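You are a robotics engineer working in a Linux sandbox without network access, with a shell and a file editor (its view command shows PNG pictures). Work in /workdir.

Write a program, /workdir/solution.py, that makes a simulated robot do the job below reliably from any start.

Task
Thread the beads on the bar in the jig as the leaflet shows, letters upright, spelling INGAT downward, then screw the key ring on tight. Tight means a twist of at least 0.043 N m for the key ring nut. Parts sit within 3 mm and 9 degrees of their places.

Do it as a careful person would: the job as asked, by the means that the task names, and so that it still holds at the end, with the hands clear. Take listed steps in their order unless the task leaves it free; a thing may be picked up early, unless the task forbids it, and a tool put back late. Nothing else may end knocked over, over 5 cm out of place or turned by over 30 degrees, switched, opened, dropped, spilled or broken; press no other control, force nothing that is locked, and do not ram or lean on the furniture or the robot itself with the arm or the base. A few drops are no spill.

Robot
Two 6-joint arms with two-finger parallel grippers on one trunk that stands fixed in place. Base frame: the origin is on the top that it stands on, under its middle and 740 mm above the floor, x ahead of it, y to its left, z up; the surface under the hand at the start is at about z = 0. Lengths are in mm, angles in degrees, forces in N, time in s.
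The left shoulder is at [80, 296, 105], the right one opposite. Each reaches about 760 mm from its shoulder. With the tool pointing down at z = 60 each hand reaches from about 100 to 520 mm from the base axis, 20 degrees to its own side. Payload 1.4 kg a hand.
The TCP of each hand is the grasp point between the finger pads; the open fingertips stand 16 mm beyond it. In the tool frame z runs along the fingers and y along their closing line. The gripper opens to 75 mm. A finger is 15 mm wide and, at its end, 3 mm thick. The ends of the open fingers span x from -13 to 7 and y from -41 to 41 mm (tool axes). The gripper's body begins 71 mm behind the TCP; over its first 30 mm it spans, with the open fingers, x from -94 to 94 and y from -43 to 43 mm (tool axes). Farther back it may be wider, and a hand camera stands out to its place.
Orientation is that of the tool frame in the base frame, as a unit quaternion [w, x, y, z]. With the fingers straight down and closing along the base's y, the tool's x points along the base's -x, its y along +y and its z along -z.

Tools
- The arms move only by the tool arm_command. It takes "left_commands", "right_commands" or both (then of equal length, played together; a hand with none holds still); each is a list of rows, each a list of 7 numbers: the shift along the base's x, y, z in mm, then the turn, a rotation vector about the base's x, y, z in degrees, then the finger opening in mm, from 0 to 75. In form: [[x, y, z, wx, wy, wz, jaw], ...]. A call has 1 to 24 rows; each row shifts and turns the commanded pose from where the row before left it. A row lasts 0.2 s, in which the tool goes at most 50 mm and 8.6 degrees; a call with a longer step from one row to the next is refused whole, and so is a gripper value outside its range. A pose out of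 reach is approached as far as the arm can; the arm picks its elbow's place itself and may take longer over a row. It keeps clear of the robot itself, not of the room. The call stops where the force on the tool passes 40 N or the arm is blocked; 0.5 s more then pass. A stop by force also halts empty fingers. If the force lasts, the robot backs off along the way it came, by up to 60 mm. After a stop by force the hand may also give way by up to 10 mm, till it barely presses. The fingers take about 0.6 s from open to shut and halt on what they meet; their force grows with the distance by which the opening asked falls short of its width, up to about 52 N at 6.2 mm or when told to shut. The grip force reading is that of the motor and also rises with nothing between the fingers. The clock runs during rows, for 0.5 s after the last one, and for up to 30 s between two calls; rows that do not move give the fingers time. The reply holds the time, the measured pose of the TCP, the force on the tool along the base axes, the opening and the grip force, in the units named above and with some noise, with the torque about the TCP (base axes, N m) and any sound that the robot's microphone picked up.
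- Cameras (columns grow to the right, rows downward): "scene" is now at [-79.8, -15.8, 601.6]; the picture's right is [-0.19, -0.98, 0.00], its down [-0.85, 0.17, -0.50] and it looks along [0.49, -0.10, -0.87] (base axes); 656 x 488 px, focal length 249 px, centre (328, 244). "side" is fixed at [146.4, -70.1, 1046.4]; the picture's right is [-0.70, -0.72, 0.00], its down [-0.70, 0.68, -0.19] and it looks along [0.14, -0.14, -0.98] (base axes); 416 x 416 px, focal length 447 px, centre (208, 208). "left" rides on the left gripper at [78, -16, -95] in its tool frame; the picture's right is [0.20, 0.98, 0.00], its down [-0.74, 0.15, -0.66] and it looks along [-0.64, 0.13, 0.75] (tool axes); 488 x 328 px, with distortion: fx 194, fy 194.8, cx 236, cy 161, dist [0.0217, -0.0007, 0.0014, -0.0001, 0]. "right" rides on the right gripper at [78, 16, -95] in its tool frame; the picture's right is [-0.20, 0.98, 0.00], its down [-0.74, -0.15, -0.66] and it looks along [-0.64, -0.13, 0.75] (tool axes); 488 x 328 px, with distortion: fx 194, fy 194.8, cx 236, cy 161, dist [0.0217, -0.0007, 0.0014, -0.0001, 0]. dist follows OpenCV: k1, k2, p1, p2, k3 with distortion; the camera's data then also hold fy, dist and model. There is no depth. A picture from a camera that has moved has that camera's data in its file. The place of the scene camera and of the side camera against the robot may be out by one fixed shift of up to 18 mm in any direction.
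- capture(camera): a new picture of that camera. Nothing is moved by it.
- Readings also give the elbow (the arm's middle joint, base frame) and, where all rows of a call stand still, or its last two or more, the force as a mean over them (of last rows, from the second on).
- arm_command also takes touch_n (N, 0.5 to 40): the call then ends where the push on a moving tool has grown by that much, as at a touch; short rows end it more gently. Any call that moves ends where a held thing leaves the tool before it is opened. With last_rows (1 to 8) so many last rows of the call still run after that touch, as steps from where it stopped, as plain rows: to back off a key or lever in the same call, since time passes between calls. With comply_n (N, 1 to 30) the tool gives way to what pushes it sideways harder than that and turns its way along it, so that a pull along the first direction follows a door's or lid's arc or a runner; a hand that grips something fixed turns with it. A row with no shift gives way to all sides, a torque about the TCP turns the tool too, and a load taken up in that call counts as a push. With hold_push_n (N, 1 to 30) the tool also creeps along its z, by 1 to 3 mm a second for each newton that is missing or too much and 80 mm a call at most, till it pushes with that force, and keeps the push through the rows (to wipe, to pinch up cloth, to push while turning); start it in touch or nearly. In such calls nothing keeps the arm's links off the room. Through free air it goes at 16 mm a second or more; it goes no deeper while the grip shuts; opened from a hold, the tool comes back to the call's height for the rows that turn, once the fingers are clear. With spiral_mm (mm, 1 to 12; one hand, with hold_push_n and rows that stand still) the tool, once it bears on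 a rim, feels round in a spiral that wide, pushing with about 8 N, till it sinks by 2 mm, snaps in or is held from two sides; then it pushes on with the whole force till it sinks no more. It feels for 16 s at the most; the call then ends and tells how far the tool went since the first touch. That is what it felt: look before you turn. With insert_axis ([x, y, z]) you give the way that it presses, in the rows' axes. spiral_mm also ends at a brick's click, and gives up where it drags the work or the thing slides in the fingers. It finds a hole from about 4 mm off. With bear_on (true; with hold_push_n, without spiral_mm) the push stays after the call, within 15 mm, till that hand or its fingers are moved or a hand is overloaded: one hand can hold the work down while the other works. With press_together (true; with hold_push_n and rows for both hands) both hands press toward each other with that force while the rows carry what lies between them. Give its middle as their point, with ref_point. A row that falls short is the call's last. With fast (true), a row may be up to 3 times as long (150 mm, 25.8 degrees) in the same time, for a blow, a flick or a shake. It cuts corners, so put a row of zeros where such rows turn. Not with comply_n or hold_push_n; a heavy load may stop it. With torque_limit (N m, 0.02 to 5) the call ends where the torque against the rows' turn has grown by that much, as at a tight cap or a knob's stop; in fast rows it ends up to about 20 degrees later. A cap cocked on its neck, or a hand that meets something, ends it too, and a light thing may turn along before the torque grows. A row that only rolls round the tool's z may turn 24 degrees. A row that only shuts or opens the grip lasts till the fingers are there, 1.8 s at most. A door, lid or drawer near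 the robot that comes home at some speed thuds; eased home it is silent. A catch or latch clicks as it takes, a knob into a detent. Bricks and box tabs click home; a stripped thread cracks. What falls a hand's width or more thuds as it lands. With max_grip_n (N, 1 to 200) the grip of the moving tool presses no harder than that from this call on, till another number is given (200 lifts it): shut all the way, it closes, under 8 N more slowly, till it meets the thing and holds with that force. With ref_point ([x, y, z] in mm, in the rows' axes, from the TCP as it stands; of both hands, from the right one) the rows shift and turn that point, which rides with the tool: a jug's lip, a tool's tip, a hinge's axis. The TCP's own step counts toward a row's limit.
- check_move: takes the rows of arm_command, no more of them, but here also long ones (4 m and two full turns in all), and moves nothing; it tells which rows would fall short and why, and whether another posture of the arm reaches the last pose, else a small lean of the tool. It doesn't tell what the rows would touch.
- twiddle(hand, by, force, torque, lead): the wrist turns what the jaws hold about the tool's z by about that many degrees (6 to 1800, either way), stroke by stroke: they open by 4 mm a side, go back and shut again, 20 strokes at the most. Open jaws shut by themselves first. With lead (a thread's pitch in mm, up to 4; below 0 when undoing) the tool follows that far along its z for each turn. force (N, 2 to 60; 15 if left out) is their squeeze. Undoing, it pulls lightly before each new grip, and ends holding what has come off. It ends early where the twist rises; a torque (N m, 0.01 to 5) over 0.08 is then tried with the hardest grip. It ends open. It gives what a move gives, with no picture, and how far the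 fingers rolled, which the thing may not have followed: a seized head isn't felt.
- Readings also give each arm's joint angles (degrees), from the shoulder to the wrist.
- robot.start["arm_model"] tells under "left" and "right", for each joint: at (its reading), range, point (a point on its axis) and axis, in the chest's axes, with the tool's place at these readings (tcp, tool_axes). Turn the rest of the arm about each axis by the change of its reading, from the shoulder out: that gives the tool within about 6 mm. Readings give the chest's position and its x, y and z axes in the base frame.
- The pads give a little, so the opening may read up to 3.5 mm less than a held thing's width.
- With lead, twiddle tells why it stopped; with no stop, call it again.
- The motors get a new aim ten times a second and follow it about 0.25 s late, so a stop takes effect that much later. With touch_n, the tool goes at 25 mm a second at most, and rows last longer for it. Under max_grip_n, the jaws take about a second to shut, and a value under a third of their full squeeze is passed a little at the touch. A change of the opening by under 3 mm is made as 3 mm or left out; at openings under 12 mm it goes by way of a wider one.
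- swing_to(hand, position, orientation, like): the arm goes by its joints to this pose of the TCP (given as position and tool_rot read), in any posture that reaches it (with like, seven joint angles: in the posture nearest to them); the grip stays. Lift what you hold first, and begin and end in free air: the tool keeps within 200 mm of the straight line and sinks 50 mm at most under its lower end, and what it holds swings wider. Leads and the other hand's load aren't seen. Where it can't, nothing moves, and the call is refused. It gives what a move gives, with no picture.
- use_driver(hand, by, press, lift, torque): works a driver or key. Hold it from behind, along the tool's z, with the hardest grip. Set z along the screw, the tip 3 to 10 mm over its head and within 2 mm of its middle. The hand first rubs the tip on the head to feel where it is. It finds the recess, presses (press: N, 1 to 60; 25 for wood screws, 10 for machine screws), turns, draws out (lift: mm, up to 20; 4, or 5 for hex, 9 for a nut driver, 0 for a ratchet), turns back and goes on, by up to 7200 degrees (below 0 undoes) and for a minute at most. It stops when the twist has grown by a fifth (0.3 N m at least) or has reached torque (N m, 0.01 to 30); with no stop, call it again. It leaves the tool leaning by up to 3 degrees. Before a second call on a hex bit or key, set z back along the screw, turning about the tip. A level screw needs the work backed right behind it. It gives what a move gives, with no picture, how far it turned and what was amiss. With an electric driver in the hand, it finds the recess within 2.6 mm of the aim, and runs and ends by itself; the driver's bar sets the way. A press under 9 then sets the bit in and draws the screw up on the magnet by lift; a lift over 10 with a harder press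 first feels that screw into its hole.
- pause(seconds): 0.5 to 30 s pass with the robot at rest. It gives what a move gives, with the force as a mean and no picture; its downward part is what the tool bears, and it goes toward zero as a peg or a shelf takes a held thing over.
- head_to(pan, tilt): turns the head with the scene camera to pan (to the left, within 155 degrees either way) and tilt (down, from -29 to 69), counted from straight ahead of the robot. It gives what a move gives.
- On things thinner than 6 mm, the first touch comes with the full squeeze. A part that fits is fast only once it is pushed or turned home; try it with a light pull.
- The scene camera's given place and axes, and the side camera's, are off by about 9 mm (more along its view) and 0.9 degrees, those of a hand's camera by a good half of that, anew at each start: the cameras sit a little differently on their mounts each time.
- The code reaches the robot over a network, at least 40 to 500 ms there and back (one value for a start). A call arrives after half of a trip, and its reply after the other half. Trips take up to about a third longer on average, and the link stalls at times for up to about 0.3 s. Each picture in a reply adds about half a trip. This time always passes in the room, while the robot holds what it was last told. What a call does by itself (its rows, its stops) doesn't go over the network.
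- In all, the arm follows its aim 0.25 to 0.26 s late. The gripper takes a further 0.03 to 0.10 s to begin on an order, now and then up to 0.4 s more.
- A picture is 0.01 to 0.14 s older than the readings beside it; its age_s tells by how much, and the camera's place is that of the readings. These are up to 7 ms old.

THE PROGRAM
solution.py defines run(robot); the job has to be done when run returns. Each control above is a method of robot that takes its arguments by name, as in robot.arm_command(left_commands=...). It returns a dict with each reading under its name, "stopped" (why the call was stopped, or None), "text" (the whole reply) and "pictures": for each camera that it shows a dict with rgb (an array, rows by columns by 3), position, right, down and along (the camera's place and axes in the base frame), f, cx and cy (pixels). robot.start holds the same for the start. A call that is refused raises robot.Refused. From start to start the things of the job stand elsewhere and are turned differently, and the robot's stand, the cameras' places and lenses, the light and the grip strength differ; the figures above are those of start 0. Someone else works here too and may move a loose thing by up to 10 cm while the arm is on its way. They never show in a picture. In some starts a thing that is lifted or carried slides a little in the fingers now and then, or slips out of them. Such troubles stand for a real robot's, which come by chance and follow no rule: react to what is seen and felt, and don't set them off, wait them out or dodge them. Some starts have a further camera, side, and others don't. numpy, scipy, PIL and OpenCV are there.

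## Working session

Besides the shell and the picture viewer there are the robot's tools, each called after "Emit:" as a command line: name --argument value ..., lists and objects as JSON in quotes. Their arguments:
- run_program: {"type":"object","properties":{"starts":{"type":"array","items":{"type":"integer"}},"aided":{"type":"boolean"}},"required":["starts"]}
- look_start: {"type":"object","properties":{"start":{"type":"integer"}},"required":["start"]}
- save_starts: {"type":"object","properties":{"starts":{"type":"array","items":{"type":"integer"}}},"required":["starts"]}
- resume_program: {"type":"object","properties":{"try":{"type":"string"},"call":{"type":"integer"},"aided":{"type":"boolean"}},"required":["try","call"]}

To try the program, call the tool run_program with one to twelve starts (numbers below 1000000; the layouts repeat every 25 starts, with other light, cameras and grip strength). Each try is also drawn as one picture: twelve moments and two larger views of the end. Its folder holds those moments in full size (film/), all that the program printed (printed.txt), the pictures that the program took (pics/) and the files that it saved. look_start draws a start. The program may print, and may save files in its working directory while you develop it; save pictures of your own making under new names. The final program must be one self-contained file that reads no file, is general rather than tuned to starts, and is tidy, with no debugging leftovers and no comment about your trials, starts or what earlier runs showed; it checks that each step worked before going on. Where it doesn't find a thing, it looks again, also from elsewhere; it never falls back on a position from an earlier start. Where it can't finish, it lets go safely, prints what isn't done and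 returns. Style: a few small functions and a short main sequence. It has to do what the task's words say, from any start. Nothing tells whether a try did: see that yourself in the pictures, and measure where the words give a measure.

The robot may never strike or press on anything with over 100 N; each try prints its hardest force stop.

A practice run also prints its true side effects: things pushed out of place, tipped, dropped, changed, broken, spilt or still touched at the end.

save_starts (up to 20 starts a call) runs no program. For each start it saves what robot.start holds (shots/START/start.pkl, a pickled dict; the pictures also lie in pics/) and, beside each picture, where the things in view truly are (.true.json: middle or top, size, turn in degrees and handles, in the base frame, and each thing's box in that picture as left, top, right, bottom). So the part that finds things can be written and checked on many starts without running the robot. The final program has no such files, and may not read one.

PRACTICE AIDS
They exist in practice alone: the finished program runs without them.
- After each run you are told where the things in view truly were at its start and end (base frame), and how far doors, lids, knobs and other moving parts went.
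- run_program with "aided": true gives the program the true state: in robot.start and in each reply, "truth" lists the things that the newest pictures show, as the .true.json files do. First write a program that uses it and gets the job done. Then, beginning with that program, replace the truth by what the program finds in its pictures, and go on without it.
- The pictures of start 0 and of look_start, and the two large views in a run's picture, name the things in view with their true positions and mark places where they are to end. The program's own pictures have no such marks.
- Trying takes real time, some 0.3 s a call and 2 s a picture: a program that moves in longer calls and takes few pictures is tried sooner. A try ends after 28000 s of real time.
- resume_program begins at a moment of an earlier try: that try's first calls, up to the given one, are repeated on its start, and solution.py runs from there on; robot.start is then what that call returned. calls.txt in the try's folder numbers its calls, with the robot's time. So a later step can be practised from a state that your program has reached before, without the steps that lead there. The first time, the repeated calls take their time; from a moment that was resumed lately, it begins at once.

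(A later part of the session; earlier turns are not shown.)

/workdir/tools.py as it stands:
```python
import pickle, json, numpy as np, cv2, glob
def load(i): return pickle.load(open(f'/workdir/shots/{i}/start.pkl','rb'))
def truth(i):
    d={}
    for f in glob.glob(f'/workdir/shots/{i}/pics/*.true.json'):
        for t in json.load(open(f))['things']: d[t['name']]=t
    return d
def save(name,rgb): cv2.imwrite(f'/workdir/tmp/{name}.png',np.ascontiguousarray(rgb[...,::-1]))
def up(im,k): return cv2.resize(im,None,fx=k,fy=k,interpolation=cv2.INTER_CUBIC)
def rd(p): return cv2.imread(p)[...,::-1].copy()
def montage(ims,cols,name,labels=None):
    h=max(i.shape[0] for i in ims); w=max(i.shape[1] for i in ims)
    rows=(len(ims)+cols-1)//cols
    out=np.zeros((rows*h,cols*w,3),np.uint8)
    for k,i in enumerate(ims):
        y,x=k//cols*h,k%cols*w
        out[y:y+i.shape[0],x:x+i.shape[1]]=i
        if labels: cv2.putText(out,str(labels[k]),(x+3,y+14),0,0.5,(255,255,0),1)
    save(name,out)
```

View /workdir/tmp/a.png

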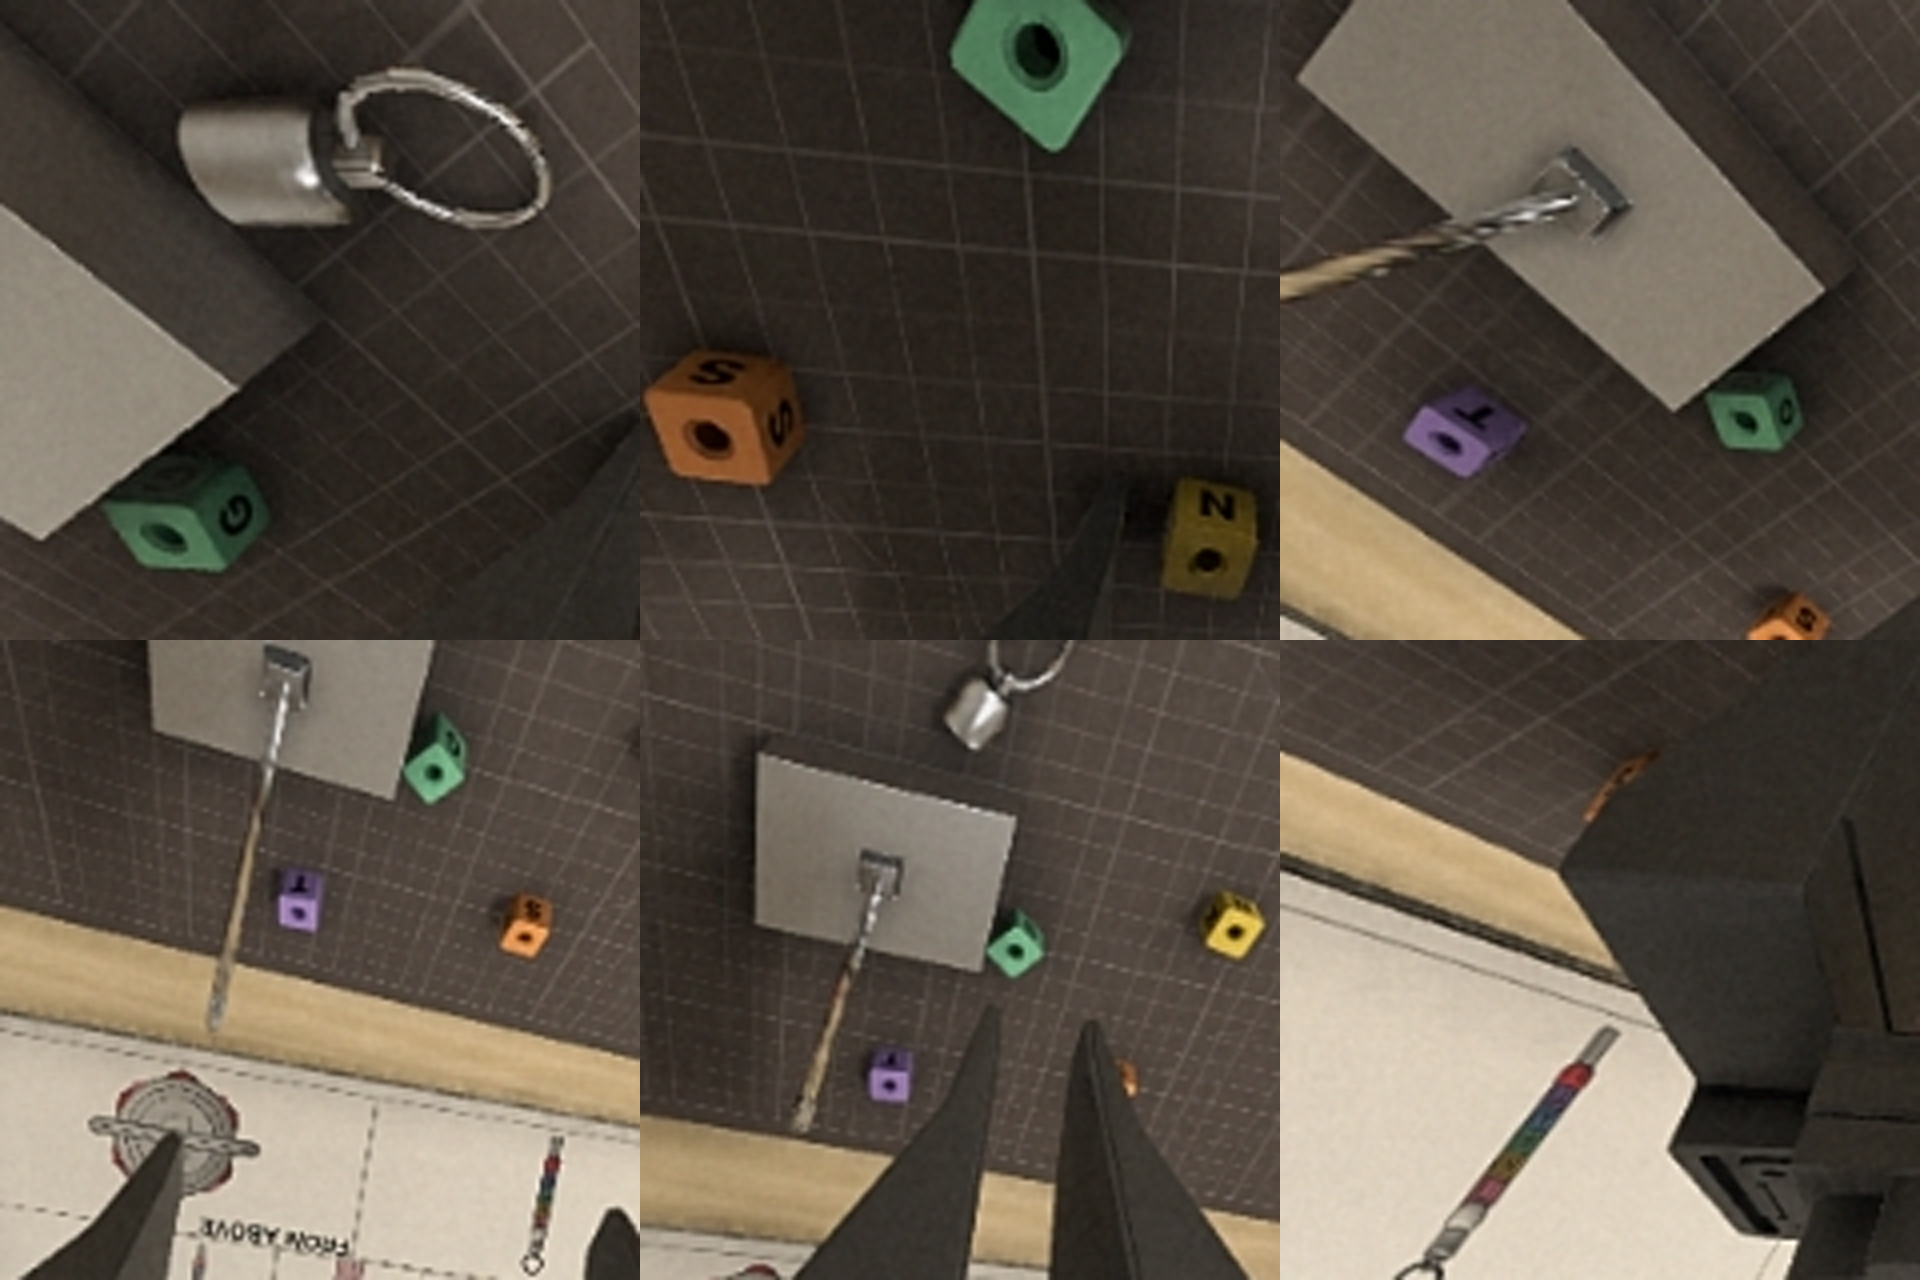

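```bash
cd /workdir; cat > k1.py <<'E'
from tools import *
from scipy.spatial.transform import Rotation as Rot
np.set_printoptions(precision=2,suppress=True,linewidth=150)
def fk(m,q):
    R=np.eye(3);t=np.zeros(3)
    for a,p,x,qq in zip(m['at'],m['point'],m['axis'],q):
        x=np.array(x);p=np.array(p)
        if not x.any(): continue
        r=Rot.from_rotvec(x/np.linalg.norm(x)*np.radians(qq-a)).as_matrix()
        t=t+R@(p-r@p);R=R@r
    return R@np.array(m['tcp'])+t+[0,0,105],R@np.array(m['tool_axes']).T
m=load(1)['arm_model']['left']
for q,p in [([19.5,19.2,0,91.4,68.2,89.6,53.1],(364.5,153.8,83.4)),([20.2,-10.9,0,157.3,-50.9,65.9,-1.0],(390,106.7,127.9)),([38.2,16.7,0.0,75.2,87.2,89.4,-7.5],(300.4,115.9,168.4))]:
    print(fk(m,q)[0],p)
for i in [0,1,2,12]:
  for side in ['left','right']:
    m=load(i)['arm_model'][side]
    q0=[0,0,0,90,90,90,0]
    R=np.eye(3);t=np.zeros(3);print(i,side)
    for a,p,x,qq in zip(m['at'],m['point'],m['axis'],q0):
        x=np.array(x);p=np.array(p)
        if not x.any(): continue
        if i<2: print('  ',R@p+t+[0,0,105],np.round(R@x,4).tolist())
        r=Rot.from_rotvec(x/np.linalg.norm(x)*np.radians(qq-a)).as_matrix()
        t=t+R@(p-r@p);R=R@r
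    print('  ',fk(m,q0)[0],np.round(fk(m,q0)[1],4).tolist())
for i in range(6):
    s=load(i)
    for c in ['left','right']:
        p=s['pictures'][c]; q=s[c+'_tool_rot'];R=Rot.from_quat([*q[1:],q[0]]).as_matrix()
        print(i,c,R.T@(p['position']-s[c+'_position']),R.T@p['right'],R.T@p['down'],R.T@p['along'],p['f'],p['fy'],p['cx'],p['cy'],p['dist'])
E
python3 k1.py
```

```text
[364.49 153.66  83.77] (364.5, 153.8, 83.4)
[390.23 106.91 128.09] (390, 106.7, 127.9)
[300.5  115.87 168.72] (300.4, 115.9, 168.4)
0 left
   [ 60.  300.   64.1] [0.0, 0.0, -1.0]
   [ 80.   299.97 105.  ] [0.0001, 1.0, 0.0]
   [ 79.98 299.99 369.07] [0.0001, 1.0, -0.0]
   [325.01 299.92 429.01] [0.0001, 1.0, 0.0]
   [364.51 299.97 355.05] [1.0, -0.0001, 0.0]
   [325.01 300.01 319.71] [0.0001, 0.0, 1.0]
   [280.99 299.99 188.74] [[-1.0, -0.0, -0.0001], [-0.0, 1.0, -0.0], [-0.0, -0.0, -1.0]]
0 right
   [  60.  -300.    64.1] [0.0, 0.0, 1.0]
   [  80.   -299.99  105.  ] [0.0, 1.0, 0.0]
   [  80.02 -299.99  369.04] [0.0, 1.0, -0.0]
   [ 325.03 -299.96  429.05] [0.0, 1.0, -0.0]
   [ 364.45 -300.01  354.99] [-1.0, 0.0, 0.0001]
   [ 325.   -299.98  319.71] [-0.0001, -0.0001, -1.0]
   [ 280.94 -299.99  188.75] [[-1.0, 0.0001, -0.0001], [0.0001, 1.0, -0.0001], [0.0001, -0.0, -1.0]]
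1 left
   [ 60.  300.   64.1] [0.0, 0.0, -1.0]
   [ 80.   300.01 105.  ] [0.0, 1.0, 0.0]
   [ 80.04 299.99 369.03] [0.0, 1.0, 0.0]
   [324.94 299.92 429.07] [0.0, 1.0, 0.0]
   [364.53 299.93 355.03] [1.0, -0.0, 0.0001]
   [324.96 300.01 319.76] [0.0, -0.0001, 1.0]
   [280.98 300.03 188.73] [[-1.0, 0.0, -0.0], [0.0001, 1.0, 0.0001], [-0.0001, 0.0, -1.0]]
1 right
   [  60.  -300.    64.1] [0.0, 0.0, 1.0]
   [  80.   -299.96  105.  ] [0.0001, 1.0, 0.0]
   [  80.04 -300.02  369.03] [0.0001, 1.0, 0.0]
   [ 325.02 -300.02  429.06] [0.0001, 1.0, 0.0]
   [ 364.52 -300.03  355.02] [-1.0, 0.0001, 0.0001]
   [ 324.95 -300.06  319.75] [-0.0001, 0.0001, -1.0]
   [ 280.94 -300.    188.73] [[-1.0, 0.0002, -0.0001], [0.0001, 1.0, 0.0001], [0.0001, 0.0, -1.0]]
2 left
   [280.99 300.03 188.74] [[-1.0, 0.0001, -0.0002], [0.0001, 1.0, 0.0], [0.0001, -0.0, -1.0]]
2 right
   [ 280.99 -300.01  188.75] [[-1.0, -0.0, -0.0001], [0.0, 1.0, 0.0001], [0.0, 0.0001, -1.0]]
12 left
   [281.02 300.02 188.72] [[-1.0, 0.0001, -0.0002], [0.0, 1.0, 0.0001], [0.0001, 0.0001, -1.0]]
12 right
   [ 281.01 -300.    188.74] [[-1.0, 0.0001, 0.0001], [0.0001, 1.0, -0.0], [-0.0001, -0.0001, -1.0]]
0 left [ 78.09 -15.79 -95.63] [0.2  0.98 0.  ] [-0.74  0.15 -0.66] [-0.64  0.13  0.75] 194.0 194.8 236.0 161.0 [ 0.02 -0.    0.   -0.    0.  ]
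0 right [ 76.99  15.69 -93.9 ] [-0.2   0.98  0.  ] [-0.74 -0.15 -0.66] [-0.64 -0.13  0.75] 194.0 194.8 236.0 161.0 [ 0.02 -0.    0.   -0.    0.  ]
1 left [ 77.96 -15.88 -95.76] [0.2  0.98 0.  ] [-0.74  0.15 -0.66] [-0.64  0.13  0.75] 194.0 194.8 236.0 161.0 [ 0.02 -0.    0.   -0.    0.  ]
1 right [ 77.56  16.77 -94.04] [-0.2   0.98 -0.  ] [-0.74 -0.15 -0.66] [-0.64 -0.13  0.75] 194.0 194.8 236.0 161.0 [ 0.02 -0.    0.   -0.    0.  ]
2 left [ 77.39 -15.48 -95.86] [0.2  0.98 0.  ] [-0.74  0.15 -0.66] [-0.64  0.13  0.75] 194.0 194.8 236.0 161.0 [ 0.02 -0.    0.   -0.    0.  ]
2 right [ 77.22  14.97 -93.91] [-0.2   0.98 -0.  ] [-0.74 -0.15 -0.66] [-0.64 -0.13  0.75] 194.0 194.8 236.0 161.0 [ 0.02 -0.    0.   -0.    0.  ]
3 left [ 78.29 -15.93 -95.9 ] [ 0.2   0.98 -0.  ] [-0.74  0.15 -0.66] [-0.64  0.13  0.75] 194.0 194.8 236.0 161.0 [ 0.02 -0.    0.   -0.    0.  ]
3 right [ 77.54  15.98 -93.49] [-0.2   0.98  0.  ] [-0.74 -0.15 -0.66] [-0.64 -0.13  0.75] 194.0 194.8 236.0 161.0 [ 0.02 -0.    0.   -0.    0.  ]
4 left [ 77.56 -16.23 -94.53] [ 0.2   0.98 -0.  ] [-0.74  0.15 -0.66] [-0.64  0.13  0.75] 194.0 194.8 236.0 161.0 [ 0.02 -0.    0.   -0.    0.  ]
4 right [ 78.08  16.98 -94.29] [-0.2   0.98  0.  ] [-0.74 -0.15 -0.66] [-0.64 -0.13  0.75] 194.0 194.8 236.0 161.0 [ 0.02 -0.    0.   -0.    0.  ]
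5 left [ 77.96 -15.58 -96.04] [0.2  0.98 0.  ] [-0.74  0.15 -0.66] [-0.64  0.13  0.75] 194.0 194.8 236.0 161.0 [ 0.02 -0.    0.   -0.    0.  ]
5 right [ 77.34  15.82 -93.79] [-0.2   0.98  0.  ] [-0.74 -0.15 -0.66] [-0.64 -0.13  0.75] 194.0 194.8 236.0 161.0 [ 0.02 -0.    0.   -0.    0.  ]
```

```bash
cd /workdir; python3 -c "
from tools import *
ims=[];lab=[]
for i in [0,2,3,4,5,6,7,8,9,10,12,13]:
    for c in ['right']:
        ims.append(load(i)['pictures'][c]['rgb']);lab.append(i)
montage(ims,3,'a',lab)
"
```

```text
(no output)
```

View /workdir/tmp/a.png

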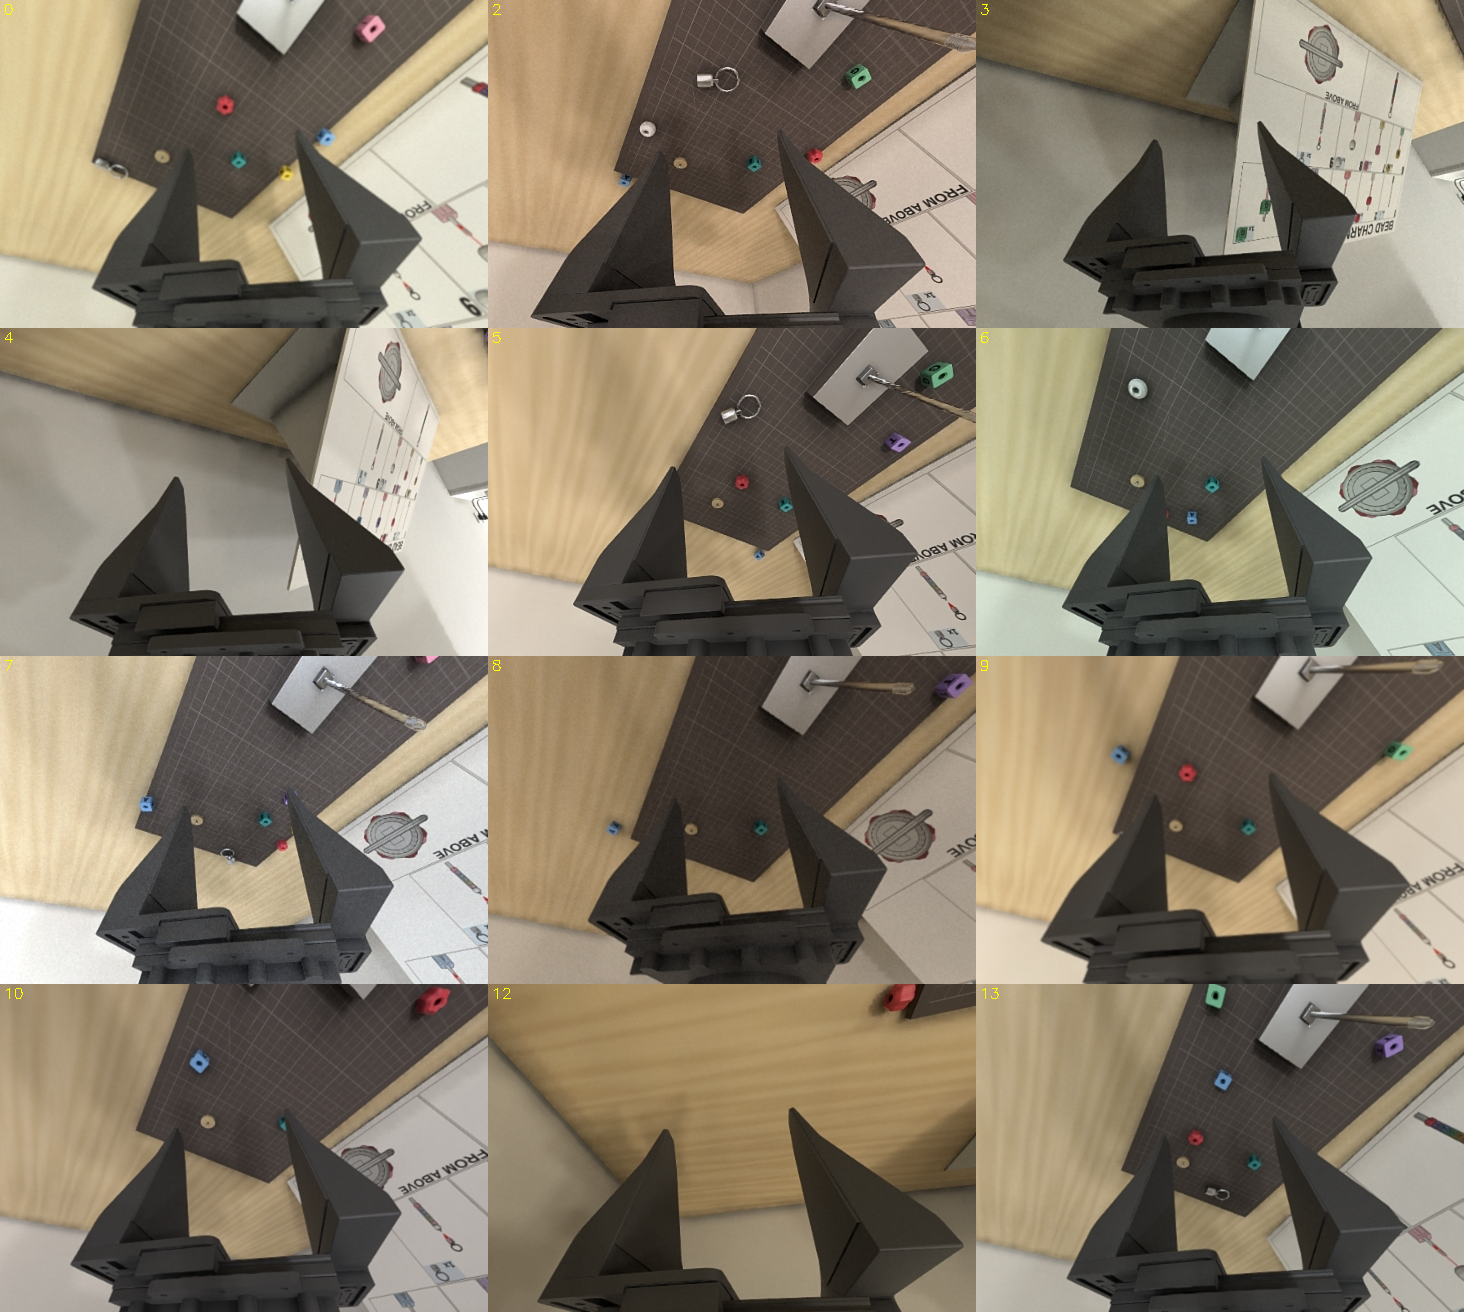

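```bash
cd /workdir; python3 -c "
from tools import *
g=lambda i:load(i)['pictures']['right']['rgb']
montage([up(g(2)[0:100,328:488],6),up(g(7)[0:100,290:450],6),up(g(13)[0:100,310:470],6),up(g(6)[110:210,320:480],6)],2,'a')
"
```

```text
(no output)
```

View /workdir/tmp/a.png

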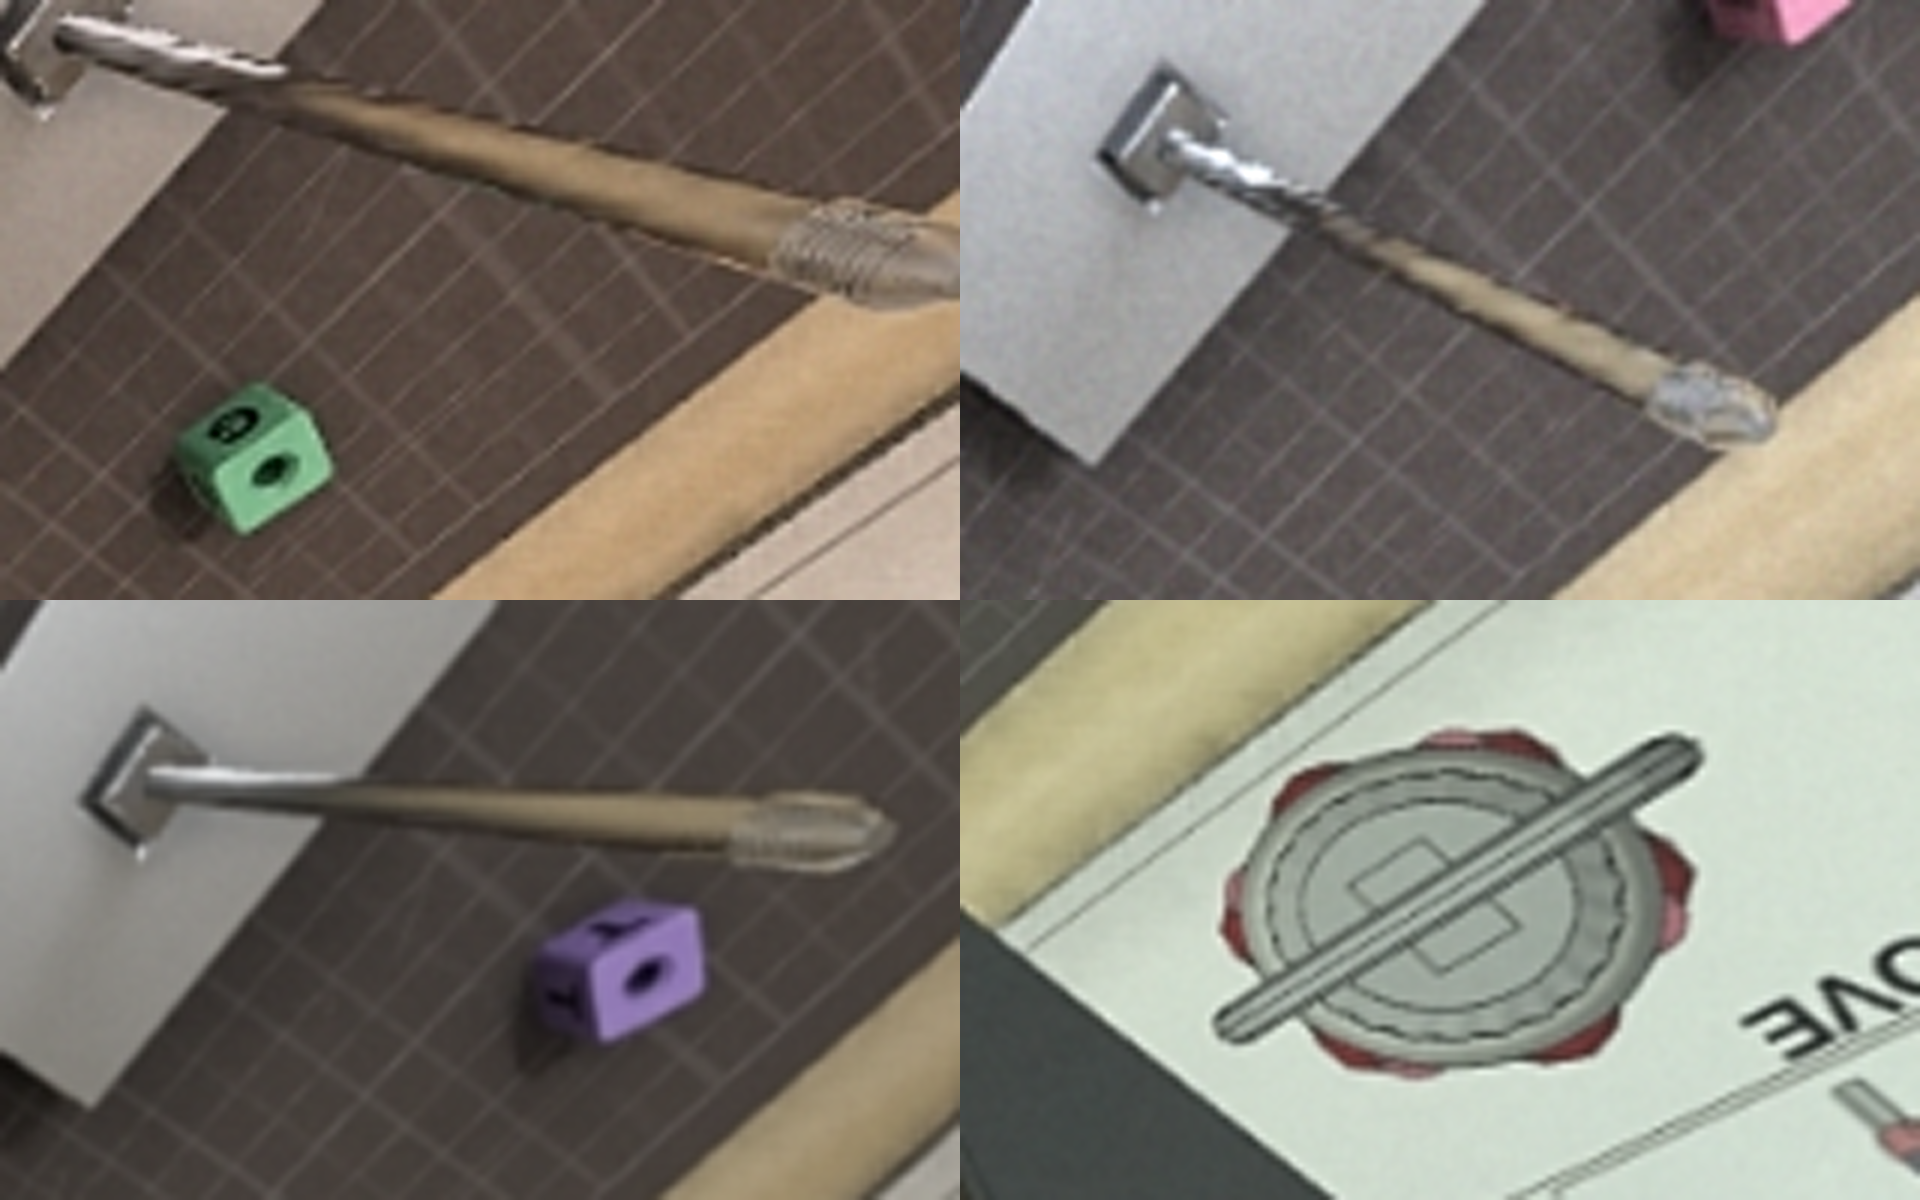

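```bash
cd /workdir; mkdir -p dev; cat > dev/base0.py <<'E'
import numpy as np, json, time, pickle
from scipy.spatial.transform import Rotation as Rot
np.set_printoptions(precision=2,suppress=True,linewidth=170)
def R_of(q): return Rot.from_quat([q[1],q[2],q[3],q[0]]).as_matrix()
def rot(ax,deg): return Rot.from_rotvec(np.array(ax,float)*np.radians(deg)).as_matrix()
X,Y,Z=np.eye(3)
DOWN=np.diag([-1.,1,-1])
def tool(yaw,tilt=0,side=0): return rot(Z,yaw)@rot(Y,-tilt)@rot(X,side)@DOWN
class Log:
    def __init__(s,robot): s.r=robot; s.start=robot.start; s.Refused=robot.Refused; s.log=[('start',{},robot.start)]
    def __getattr__(s,n):
        def f(**k):
            r=getattr(s.r,n)(**k); s.log.append((n,k,r)); return r
        return f
    def save(s): pickle.dump(s.log,open('log.pkl','wb'))
class H:
    def __init__(s,robot,side):
        s.r=robot;s.side=side;s.last=robot.start;s.jaw=75
        s.p,s.R=s.meas()
    def meas(s): return np.array(s.last[s.side+'_position']),R_of(s.last[s.side+'_tool_rot'])
    def send(s,rows,**k):
        s.last=s.r.arm_command(**{s.side+'_commands':[[float(x) for x in r] for r in rows]},**k)
        return s.last
    def show(s,tag=''):
        m,Rm=s.meas();L=s.last
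        print(tag,'cmd',s.p,'at',m,'err',m-s.p,Rot.from_matrix(Rm@s.R.T).as_rotvec(degrees=True),L['stopped'],'F',L[s.side+'_ft_force'],'T',L[s.side+'_torque'],'q',L[s.side+'_joint angles'],'jaw',L[s.side+'_opening'],L[s.side+'_gripper_force'],[l for l in L['text'].split('\n') if 'hand' in l or 'sound' in l or 'heard' in l])
    def go(s,p=None,R=None,jaw=None,step=25,quiet=False,hold=0,**k):
        R=s.R if R is None else R
        p=s.p if p is None else np.array(p,float)
        if jaw is not None: s.jaw=jaw
        d=p-s.p; w=Rot.from_matrix(R@s.R.T).as_rotvec(degrees=True)
        n=int(max(1,np.ceil(np.linalg.norm(d)/step),np.ceil(np.linalg.norm(w)/8)))
        rows=[[*(d/n),*(w/n),s.jaw]]*n+[[0]*6+[s.jaw]]*hold
        for i in range(0,len(rows),24): s.send(rows[i:i+24],**k)
        s.p=p;s.R=R
        if not quiet: s.show('go')
        return s.last
    def cap(s,c=None):
        s.last=s.r.capture(camera=c or s.side); 
        return s.last
def run(robot):
    r=Log(robot)
    try: main(r)
    finally: r.save()
E
cat > dev/e2.py <<'E'
def main(robot):
    h=H(robot,'right')
    r=robot.capture(camera='right'); print(r.keys()); print({k:v for k,v in r['pictures']['right'].items() if k!='rgb'})
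    def cap(): robot.capture(camera='right')
    h.go([400,-330,120],tool(0))
    h.go([400,-330,80],tool(0))
    for ax in (X,Y,Z):
        for sg in (1,-1,1):
            for k in range(7 if sg==1 else 10):
                h.go(h.p+sg*ax*1.5)
                if k in (0,3,6): cap()
    # postures
    for p,yaw,tilt,side in [([400,-330,60],45,0,0),([400,-330,60],90,0,0),([400,-330,60],-45,0,0),([400,-330,60],-90,0,0),([450,-330,60],0,30,0),([450,-330,60],0,-20,0),
        ([450,-330,60],0,0,30),([450,-330,60],0,0,-30),([520,-330,60],0,20,0),([420,-330,150],0,20,0),([300,-330,185],45,25,0),([354,-205,185],45,25,0),([354,-205,185],0,25,0),([354,-205,200],45,35,0),
        ([230,-90,185],45,25,0),([230,-90,80],45,0,0),([230,-90,40],45,0,0),([160,-60,60],45,0,0),([160,-60,60],100,0,0),([160,-60,60],140,0,0),([160,-60,60],60,20,0),([230,-90,185],45,25,0)]:
        h.go(p,tool(yaw,tilt,side),hold=1); cap()
E
cat dev/base0.py dev/e2.py > solution.py
```

```text
(no output)
```

Emit:
run_program --starts '[2,7,9]' --aided true

```text
start 2: the program ran to its end; ended at 111 s after 146 calls; force stops 0; side effects: none; picture: runs/005_start2/film.png
truly, at the start (base frame, mm): red flower bead middle [518.0, -192.0, 15.0], turned 28.0 degrees; purple letter bead middle [147.0, 10.0, 7.0], turned 127.0 degrees; blue letter bead middle [507.0, -466.0, 7.0], turned -138.0 degrees; green letter bead middle [420.0, -161.0, 15.0], turned 30.0 degrees; yellow letter bead middle [182.0, -49.0, 15.0], turned -58.0 degrees; pink letter bead middle [256.0, -181.0, 15.0], turned 137.0 degrees; white round bead middle [427.0, -385.0, 15.0], turned 114.0 degrees; key ring nut middle [392.0, -292.0, 15.0], turned 166.0 degrees; charm bar middle [354.0, -205.0,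 76.0], turned -45.0 degrees; teal letter bead middle [513.0, -272.0, 15.0], turned -55.0 degrees; bead board middle [368.0, -191.0, 15.0], turned -45.0 degrees; orange letter bead middle [336.0, -88.0, 15.0], turned -48.0 degrees; bead charm leaflet middle [565.0, -32.0, 133.0], turned -45.0 degrees
truly, at the end (base frame, mm): red flower bead middle [518.0, -192.0, 15.0], turned 28.0 degrees; purple letter bead middle [147.0, 10.0, 7.0], turned 127.0 degrees; blue letter bead middle [507.0, -466.0, 7.0], turned -138.0 degrees; green letter bead middle [420.0, -161.0, 15.0], turned 30.0 degrees; yellow letter bead middle [253.0, 9.0, 15.0], turned -73.0 degrees; pink letter bead middle [256.0, -181.0, 15.0], turned 137.0 degrees; key ring nut middle [393.0, -293.0, 15.0], turned 167.0 degrees; orange letter bead middle [336.0, -88.0, 15.0], turned -48.0 degrees; charm bar middle [354.0, -205.0, 76.0], turned -45.0 degrees; bead board middle [368.0, -191.0, 15.0], turned -45.0 degrees; bead charm leaflet middle [565.0, -32.0, 133.0], turned -45.0 degrees; teal letter bead middle [513.0, -272.0, 15.0], turned -55.0 degrees
12.16  -0.51] None F [1.3, 0.6, 1.3] T [0.0, -0.07, 0.0] q [-5.1, 1.3, 0.0, 100.5, 46.0, 87.8, -4.0] jaw 74.9 0.1 []
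go cmd [ 300. -330.  185.] at [ 301.6 -332.6  178.2] err [ 1.6 -2.6 -6.8] [ 7.1  -7.1  -1.26] None F [0.6, 0.5, -0.6] T [-0.01, -0.03, -0.02] q [-20.4, -16.7, 0.0, 108.4, 71.5, 58.9, -59.4] jaw 74.9 0.0 []
go cmd [ 354. -205.  185.] at [ 344.5 -207.6  178. ] err [-9.5 -2.6 -7. ] [ 7.8  -6.34  0.5 ] None F [-1.0, 0.3, -0.3] T [0.01, 0.0, 0.04] q [11.1, -12.2, 0.0, 106.6, 56.0, 70.4, -28.9] jaw 74.9 0.1 []
go cmd [ 354. -205.  185.] at [ 353.3 -205.3  184.6] err [-0.7 -0.3 -0.4] [  0.67 -11.47   1.21] None F [-0.2, -1.6, -0.7] T [0.03, -0.02, 0.04] q [21.7, -13.9, 0.0, 107.7, 51.4, 101.6, 17.1] jaw 74.9 0.0 []
go cmd [ 354. -205.  200.] at [ 354.9 -206.2  198.9] err [ 0.9 -1.2 -1.1] [ 7.55 -7.86 -1.04] None F [0.5, 0.6, -0.9] T [-0.04, -0.02, -0.02] q [8.1, -18.2, 0.0, 111.1, 47.1, 65.3, -26.8] jaw 74.9 0.1 []
go cmd [230. -90. 185.] at [228.6 -89.4 182.9] err [-1.4  0.6 -2.1] [ 8.63 -8.01  1.12] None F [-0.1, -0.5, -0.3] T [0.08, -0.04, 0.01] q [52.7, -23.3, 0.0, 114.6, 52.1, 93.7, 5.4] jaw 74.9 0.1 []
go cmd [230. -90.  80.] at [232.7 -85.8  85.1] err [2.7 4.2 5.1] [ 9.16 -9.51 -0.24] None F [-0.6, 0.2, 0.5] T [-0.02, -0.01, -0.03] q [51.2, -1.2, 0.0, 114.0, 54.1, 91.8, 6.2] jaw 74.9 0.0 []
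go cmd [230. -90.  40.] at [228.5 -90.2  45.8] err [-1.5 -0.2  5.8] [ 7.88 -8.54 -0.22] None F [-0.8, 0.5, 0.4] T [-0.05, 0.01, -0.03] q [51.3, 1.0, 0.0, 121.0, 46.5, 91.8, 6.3] jaw 74.9 0.1 []
go cmd [160. -60.  60.] at [157.3 -63.2  50.2] err [-2.7 -3.2 -9.8] [ 6.94 -6.56  0.57] None F [0.3, -0.2, -1.6] T [0.05, -0.01, 0.04] q [66.2, -0.4, 0.0, 121.3, 50.1, 93.1, 20.4] jaw 74.9 0.1 []
go cmd [160. -60.  60.] at [161.8 -64.8  51.2] err [ 1.8 -4.8 -8.8] [ 9.55  1.57 -1.7 ] None F [0.4, -0.7, -0.5] T [0.0, -0.01, 0.0] q [68.4, -0.6, 0.0, 121.2, 51.0, 85.2, -29.6] jaw 74.9 0.1 []
go cmd [160. -60.  60.] at [161.4 -64.9  52.1] err [ 1.4 -4.9 -7.9] [ 5.89  8.12 -1.53] None F [0.3, -1.6, -0.8] T [-0.01, -0.01, -0.01] q [69.5, -0.6, 0.0, 120.8, 56.9, 80.4, -68.7] jaw 74.9 0.0 []
go cmd [160. -60.  60.] at [159.2 -61.8  58.9] err [-0.8 -1.8 -1.1] [ 8.62 -4.71  1.22] None F [2.0, 1.4, 0.6] T [-0.02, 0.02, 0.0] q [68.6, -19.1, 0.0, 137.8, 31.6, 93.6, 6.4] jaw 74.9 0.1 []
go cmd [230. -90. 185.] at [226.7 -86.8 182. ] err [-3.3  3.2 -3. ] [ 8.73 -7.64  0.51] None F [-1.2, -0.1, -1.0] T [0.08, 0.02, 0.02] q [53.4, -23.0, 0.0, 114.6, 52.1, 94.1, 6.8] jaw 74.9 0.1 []

start 7: the program ran to its end; ended at 131 s after 146 calls; force stops 0; side effects: none; picture: runs/005_start7/film.png
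truly, at the start (base frame, mm): red flower bead middle [582.0, -252.0, 15.0], turned -18.0 degrees; purple letter bead middle [482.0, -233.0, 15.0], turned -116.0 degrees; blue letter bead middle [442.0, -421.0, 15.0], turned 74.0 degrees; green letter bead middle [215.0, 34.0, 15.0], turned 130.0 degrees; yellow letter bead middle [546.0, -226.0, 15.0], turned 53.0 degrees; pink letter bead middle [358.0, -117.0, 15.0], turned 123.0 degrees; white round bead middle [297.0, -112.0, 15.0], turned 173.0 degrees; key ring nut middle [586.0, -347.0, 15.0], turned -85.0 degrees; charm bar middle [354.0, -205.0, 76.0], turned -45.0 degrees; bead board middle [368.0, -191.0, 15.0], turned -45.0 degrees; teal letter bead middle [513.0, -272.0, 15.0], turned -55.0 degrees; orange letter bead middle [336.0, -88.0, 15.0], turned -48.0 degrees; bead charm leaflet middle [545.0, 19.0, 133.0], turned -45.0 degrees
truly, at the end (base frame, mm): red flower bead middle [582.0, -252.0, 15.0], turned -18.0 degrees; purple letter bead middle [482.0, -233.0, 15.0], turned -116.0 degrees; blue letter bead middle [442.0, -421.0, 15.0], turned 74.0 degrees; green letter bead middle [215.0, 34.0, 15.0], turned 130.0 degrees; yellow letter bead middle [546.0, -226.0, 15.0], turned 53.0 degrees; pink letter bead middle [358.0, -117.0, 15.0], turned 123.0 degrees; white round bead middle [297.0, -112.0, 15.0], turned 173.0 degrees; key ring nut middle [586.0, -347.0, 15.0], turned -85.0 degrees; orange letter bead middle [336.0, -88.0, 15.0], turned -48.0 degrees; charm bar middle [354.0, -205.0, 76.0], turned -45.0 degrees; bead board middle [368.0, -191.0, 15.0], turned -45.0 degrees; bead charm leaflet middle [545.0, 19.0, 133.0], turned -45.0 degrees; teal letter bead middle [513.0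, -272.0, 15.0], turned -55.0 degrees
3   -0.21] None F [2.3, 0.5, 0.4] T [-0.02, -0.02, -0.04] q [-5.1, 1.2, 0.0, 100.6, 46.0, 87.9, -4.4] jaw 75.0 0.1 []
go cmd [ 300. -330.  185.] at [ 302.  -333.   177.5] err [ 2.  -3.  -7.5] [ 7.21 -6.78 -1.23] None F [0.5, 0.5, -0.2] T [-0.04, -0.02, -0.07] q [-20.5, -16.3, 0.0, 108.3, 71.5, 58.8, -59.5] jaw 75.0 0.0 []
go cmd [ 354. -205.  185.] at [ 345.8 -206.1  179.2] err [-8.2 -1.1 -5.8] [ 8.1  -6.25  0.71] None F [-2.4, -1.1, -0.7] T [0.04, 0.03, 0.03] q [11.1, -11.8, 0.0, 106.1, 56.1, 69.9, -29.0] jaw 75.0 0.1 []
go cmd [ 354. -205.  185.] at [ 354.3 -204.5  186.3] err [0.3 0.5 1.3] [  0.79 -11.72   1.23] None F [0.4, -1.7, 0.1] T [0.03, -0.05, 0.01] q [21.8, -13.7, 0.0, 107.2, 51.4, 101.7, 17.1] jaw 75.0 0.1 []
go cmd [ 354. -205.  200.] at [ 354.7 -205.2  200.2] err [ 0.7 -0.2  0.2] [ 7.49 -8.12 -1.33] None F [-0.3, 0.7, -0.1] T [-0.01, -0.02, -0.02] q [8.4, -18.4, 0.0, 111.2, 46.9, 65.7, -26.3] jaw 75.0 0.2 []
go cmd [230. -90. 185.] at [230.3 -90.8 180.2] err [ 0.3 -0.8 -4.8] [ 8.09 -7.54  0.86] None F [-0.6, -0.9, -1.2] T [0.06, -0.07, 0.03] q [52.1, -22.9, 0.0, 114.8, 52.1, 93.4, 5.2] jaw 75.0 0.1 []
go cmd [230. -90.  80.] at [231.7 -87.2  83.3] err [1.7 2.8 3.3] [ 8.35 -9.35  0.34] None F [-0.4, 0.5, 1.0] T [0.01, -0.05, 0.01] q [51.4, -0.9, 0.0, 114.2, 54.3, 92.0, 5.9] jaw 75.0 0.0 []
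go cmd [230. -90.  40.] at [228.9 -90.2  45.5] err [-1.1 -0.2  5.5] [ 7.61 -8.78  0.19] None F [-0.1, 0.0, 0.2] T [-0.04, 0.01, 0.01] q [51.4, 1.2, 0.0, 120.9, 46.5, 92.0, 6.0] jaw 75.0 0.0 []
go cmd [160. -60.  60.] at [157.5 -63.8  50.7] err [-2.5 -3.8 -9.3] [ 6.98 -6.67  0.46] None F [0.1, -0.6, -1.9] T [0.01, 0.02, 0.02] q [66.2, -0.7, 0.0, 121.5, 50.1, 93.2, 20.5] jaw 75.0 0.1 []
go cmd [160. -60.  60.] at [162.5 -63.8  52.5] err [ 2.5 -3.8 -7.5] [ 9.88  1.6  -1.93] None F [0.4, -0.2, -2.0] T [-0.02, -0.04, -0.01] q [68.1, -0.7, 0.0, 121.0, 51.0, 85.1, -29.6] jaw 75.0 0.1 []
go cmd [160. -60.  60.] at [162.5 -64.9  52.7] err [ 2.5 -4.9 -7.3] [ 6.06  7.93 -1.63] None F [-0.3, -0.9, -1.6] T [0.0, -0.05, -0.04] q [69.4, -0.7, 0.0, 120.8, 56.8, 80.5, -68.7] jaw 75.0 0.0 []
go cmd [160. -60.  60.] at [159.3 -60.8  60.5] err [-0.7 -0.8  0.5] [ 9.07 -4.72  1.05] None F [1.1, 1.3, 0.7] T [-0.02, 0.05, 0.03] q [68.6, -19.3, 0.0, 137.7, 31.6, 93.5, 6.7] jaw 75.0 0.0 []
go cmd [230. -90. 185.] at [228.1 -88.  179.4] err [-1.9  2.  -5.6] [ 8.45 -7.49  0.34] None F [-0.8, 0.0, -1.5] T [0.05, -0.02, -0.03] q [52.9, -22.9, 0.0, 115.0, 51.8, 93.9, 6.5] jaw 75.0 0.1 []

start 9: the program ran to its end; ended at 139 s after 146 calls; force stops 0; side effects: none; picture: runs/005_start9/film.png
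truly, at the start (base frame, mm): red flower bead middle [418.0, -329.0, 15.0], turned -136.0 degrees; purple letter bead middle [259.0, -88.0, 15.0], turned -99.0 degrees; blue letter bead middle [383.0, -397.0, 7.0], turned -149.0 degrees; green letter bead middle [447.0, -109.0, 15.0], turned 63.0 degrees; yellow letter bead middle [215.0, -62.0, 15.0], turned -151.0 degrees; pink letter bead middle [338.0, -153.0, 15.0], turned 118.0 degrees; white round bead middle [232.0, -191.0, 15.0], turned -103.0 degrees; key ring nut middle [504.0, -457.0, 9.0], turned -110.0 degrees; charm bar middle [354.0, -205.0, 76.0], turned -45.0 degrees; teal letter bead middle [513.0, -272.0, 15.0], turned -55.0 degrees; bead board middle [368.0, -191.0, 15.0], turned -45.0 degrees; orange letter bead middle [336.0, -88.0, 15.0], turned -48.0 degrees; bead charm leaflet middle [591.0, -29.0, 133.0], turned -43.0 degrees
truly, at the end (base frame, mm): red flower bead middle [418.0, -329.0, 15.0], turned -136.0 degrees; purple letter bead middle [259.0, -88.0, 15.0], turned -99.0 degrees; blue letter bead middle [383.0, -397.0, 7.0], turned -149.0 degrees; green letter bead middle [447.0, -109.0, 15.0], turned 63.0 degrees; yellow letter bead middle [215.0, -62.0, 15.0], turned -151.0 degrees; pink letter bead middle [338.0, -153.0, 15.0], turned 118.0 degrees; white round bead middle [232.0, -191.0, 15.0], turned -103.0 degrees; key ring nut middle [504.0, -457.0, 9.0], turned -110.0 degrees; orange letter bead middle [336.0, -88.0, 15.0], turned -48.0 degrees; charm bar middle [354.0, -205.0, 76.0], turned -45.0 degrees; bead board middle [368.0, -191.0, 15.0], turned -45.0 degrees; bead charm leaflet middle [591.0, -29.0, 133.0], turned -43.0 degrees; teal letter bead middle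 [513.0, -272.0, 15.0], turned -55.0 degrees
8 -11.94  -0.4 ] None F [1.9, 0.3, 1.4] T [-0.01, -0.04, -0.02] q [-4.8, 1.7, 0.0, 100.1, 46.2, 87.8, -3.9] jaw 75.1 0.1 []
go cmd [ 300. -330.  185.] at [ 303.3 -332.1  182. ] err [ 3.3 -2.1 -3. ] [ 6.98 -7.44 -0.7 ] None F [0.3, 0.4, 0.7] T [-0.04, -0.01, 0.0] q [-20.2, -16.5, 0.0, 107.5, 71.8, 58.7, -59.6] jaw 75.1 0.2 []
go cmd [ 354. -205.  185.] at [ 343.  -206.2  178.9] err [-11.   -1.2  -6.1] [ 7.95 -6.54  0.75] None F [-1.3, -0.6, -0.5] T [0.0, 0.01, 0.02] q [11.4, -12.6, 0.0, 106.9, 56.0, 70.4, -28.8] jaw 75.1 0.0 []
go cmd [ 354. -205.  185.] at [ 353.8 -205.3  183.7] err [-0.2 -0.3 -1.3] [  0.61 -11.25   0.96] None F [0.6, -1.3, -1.3] T [0.0, 0.01, 0.0] q [21.7, -13.5, 0.0, 107.5, 51.5, 101.6, 17.3] jaw 75.1 0.1 []
go cmd [ 354. -205.  200.] at [ 354.7 -204.8  198. ] err [ 0.7  0.2 -2. ] [ 7.46 -8.13 -1.23] None F [-0.6, 0.2, -0.3] T [-0.01, -0.02, -0.03] q [8.5, -18.3, 0.0, 111.6, 46.5, 65.6, -26.4] jaw 75.1 0.0 []
go cmd [230. -90. 185.] at [230.2 -87.9 187.1] err [0.2 2.1 2.1] [ 9.12 -8.32  1.19] None F [0.0, -0.1, 0.5] T [0.05, 0.0, 0.02] q [52.5, -23.2, 0.0, 113.8, 52.2, 93.5, 5.3] jaw 75.1 0.1 []
go cmd [230. -90.  80.] at [228.2 -91.4  76. ] err [-1.8 -1.4 -4. ] [ 7.54 -8.31  1.02] None F [-1.1, -1.1, -0.4] T [-0.01, -0.03, 0.0] q [51.3, -0.6, 0.0, 115.5, 54.0, 91.7, 5.2] jaw 75.1 0.0 []
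go cmd [230. -90.  40.] at [229.2 -89.3  46.2] err [-0.8  0.7  6.2] [ 7.63 -8.52  0.91] None F [-0.4, -0.3, 0.6] T [-0.04, 0.02, 0.02] q [51.4, 1.4, 0.0, 120.5, 46.9, 91.7, 5.3] jaw 75.1 0.0 []
go cmd [160. -60.  60.] at [161.8 -56.3  56.4] err [ 1.8  3.7 -3.6] [ 7.93 -7.15  0.87] None F [0.7, 1.2, -0.7] T [0.09, -0.01, 0.01] q [66.1, -0.2, 0.0, 119.6, 50.4, 93.3, 20.0] jaw 75.1 0.1 []
go cmd [160. -60.  60.] at [164.5 -58.2  56.3] err [ 4.5  1.8 -3.7] [10.54  1.49 -1.68] None F [1.3, 0.5, -0.7] T [0.01, -0.04, -0.03] q [68.1, -0.2, 0.0, 119.7, 51.2, 84.9, -29.7] jaw 75.1 0.2 []
go cmd [160. -60.  60.] at [164.6 -58.4  55.5] err [ 4.6  1.6 -4.5] [ 7.07  7.69 -1.53] None F [0.4, 0.6, -0.6] T [0.01, -0.04, 0.0] q [69.4, -0.3, 0.0, 119.7, 56.6, 80.4, -68.8] jaw 75.1 0.2 []
go cmd [160. -60.  60.] at [159.2 -61.   58.6] err [-0.8 -1.  -1.4] [ 8.97 -4.75  0.88] None F [2.4, 1.6, 0.7] T [-0.07, 0.04, 0.04] q [68.6, -19.2, 0.0, 138.0, 31.3, 93.6, 6.8] jaw 75.1 0.0 []
go cmd [230. -90. 185.] at [227.1 -88.1 179.8] err [-2.9  1.9 -5.2] [ 8.33 -7.83  0.9 ] None F [-0.7, 0.7, -1.8] T [0.05, -0.01, -0.02] q [53.3, -23.1, 0.0, 115.0, 51.9, 94.1, 6.0] jaw 75.1 0.2 []
```

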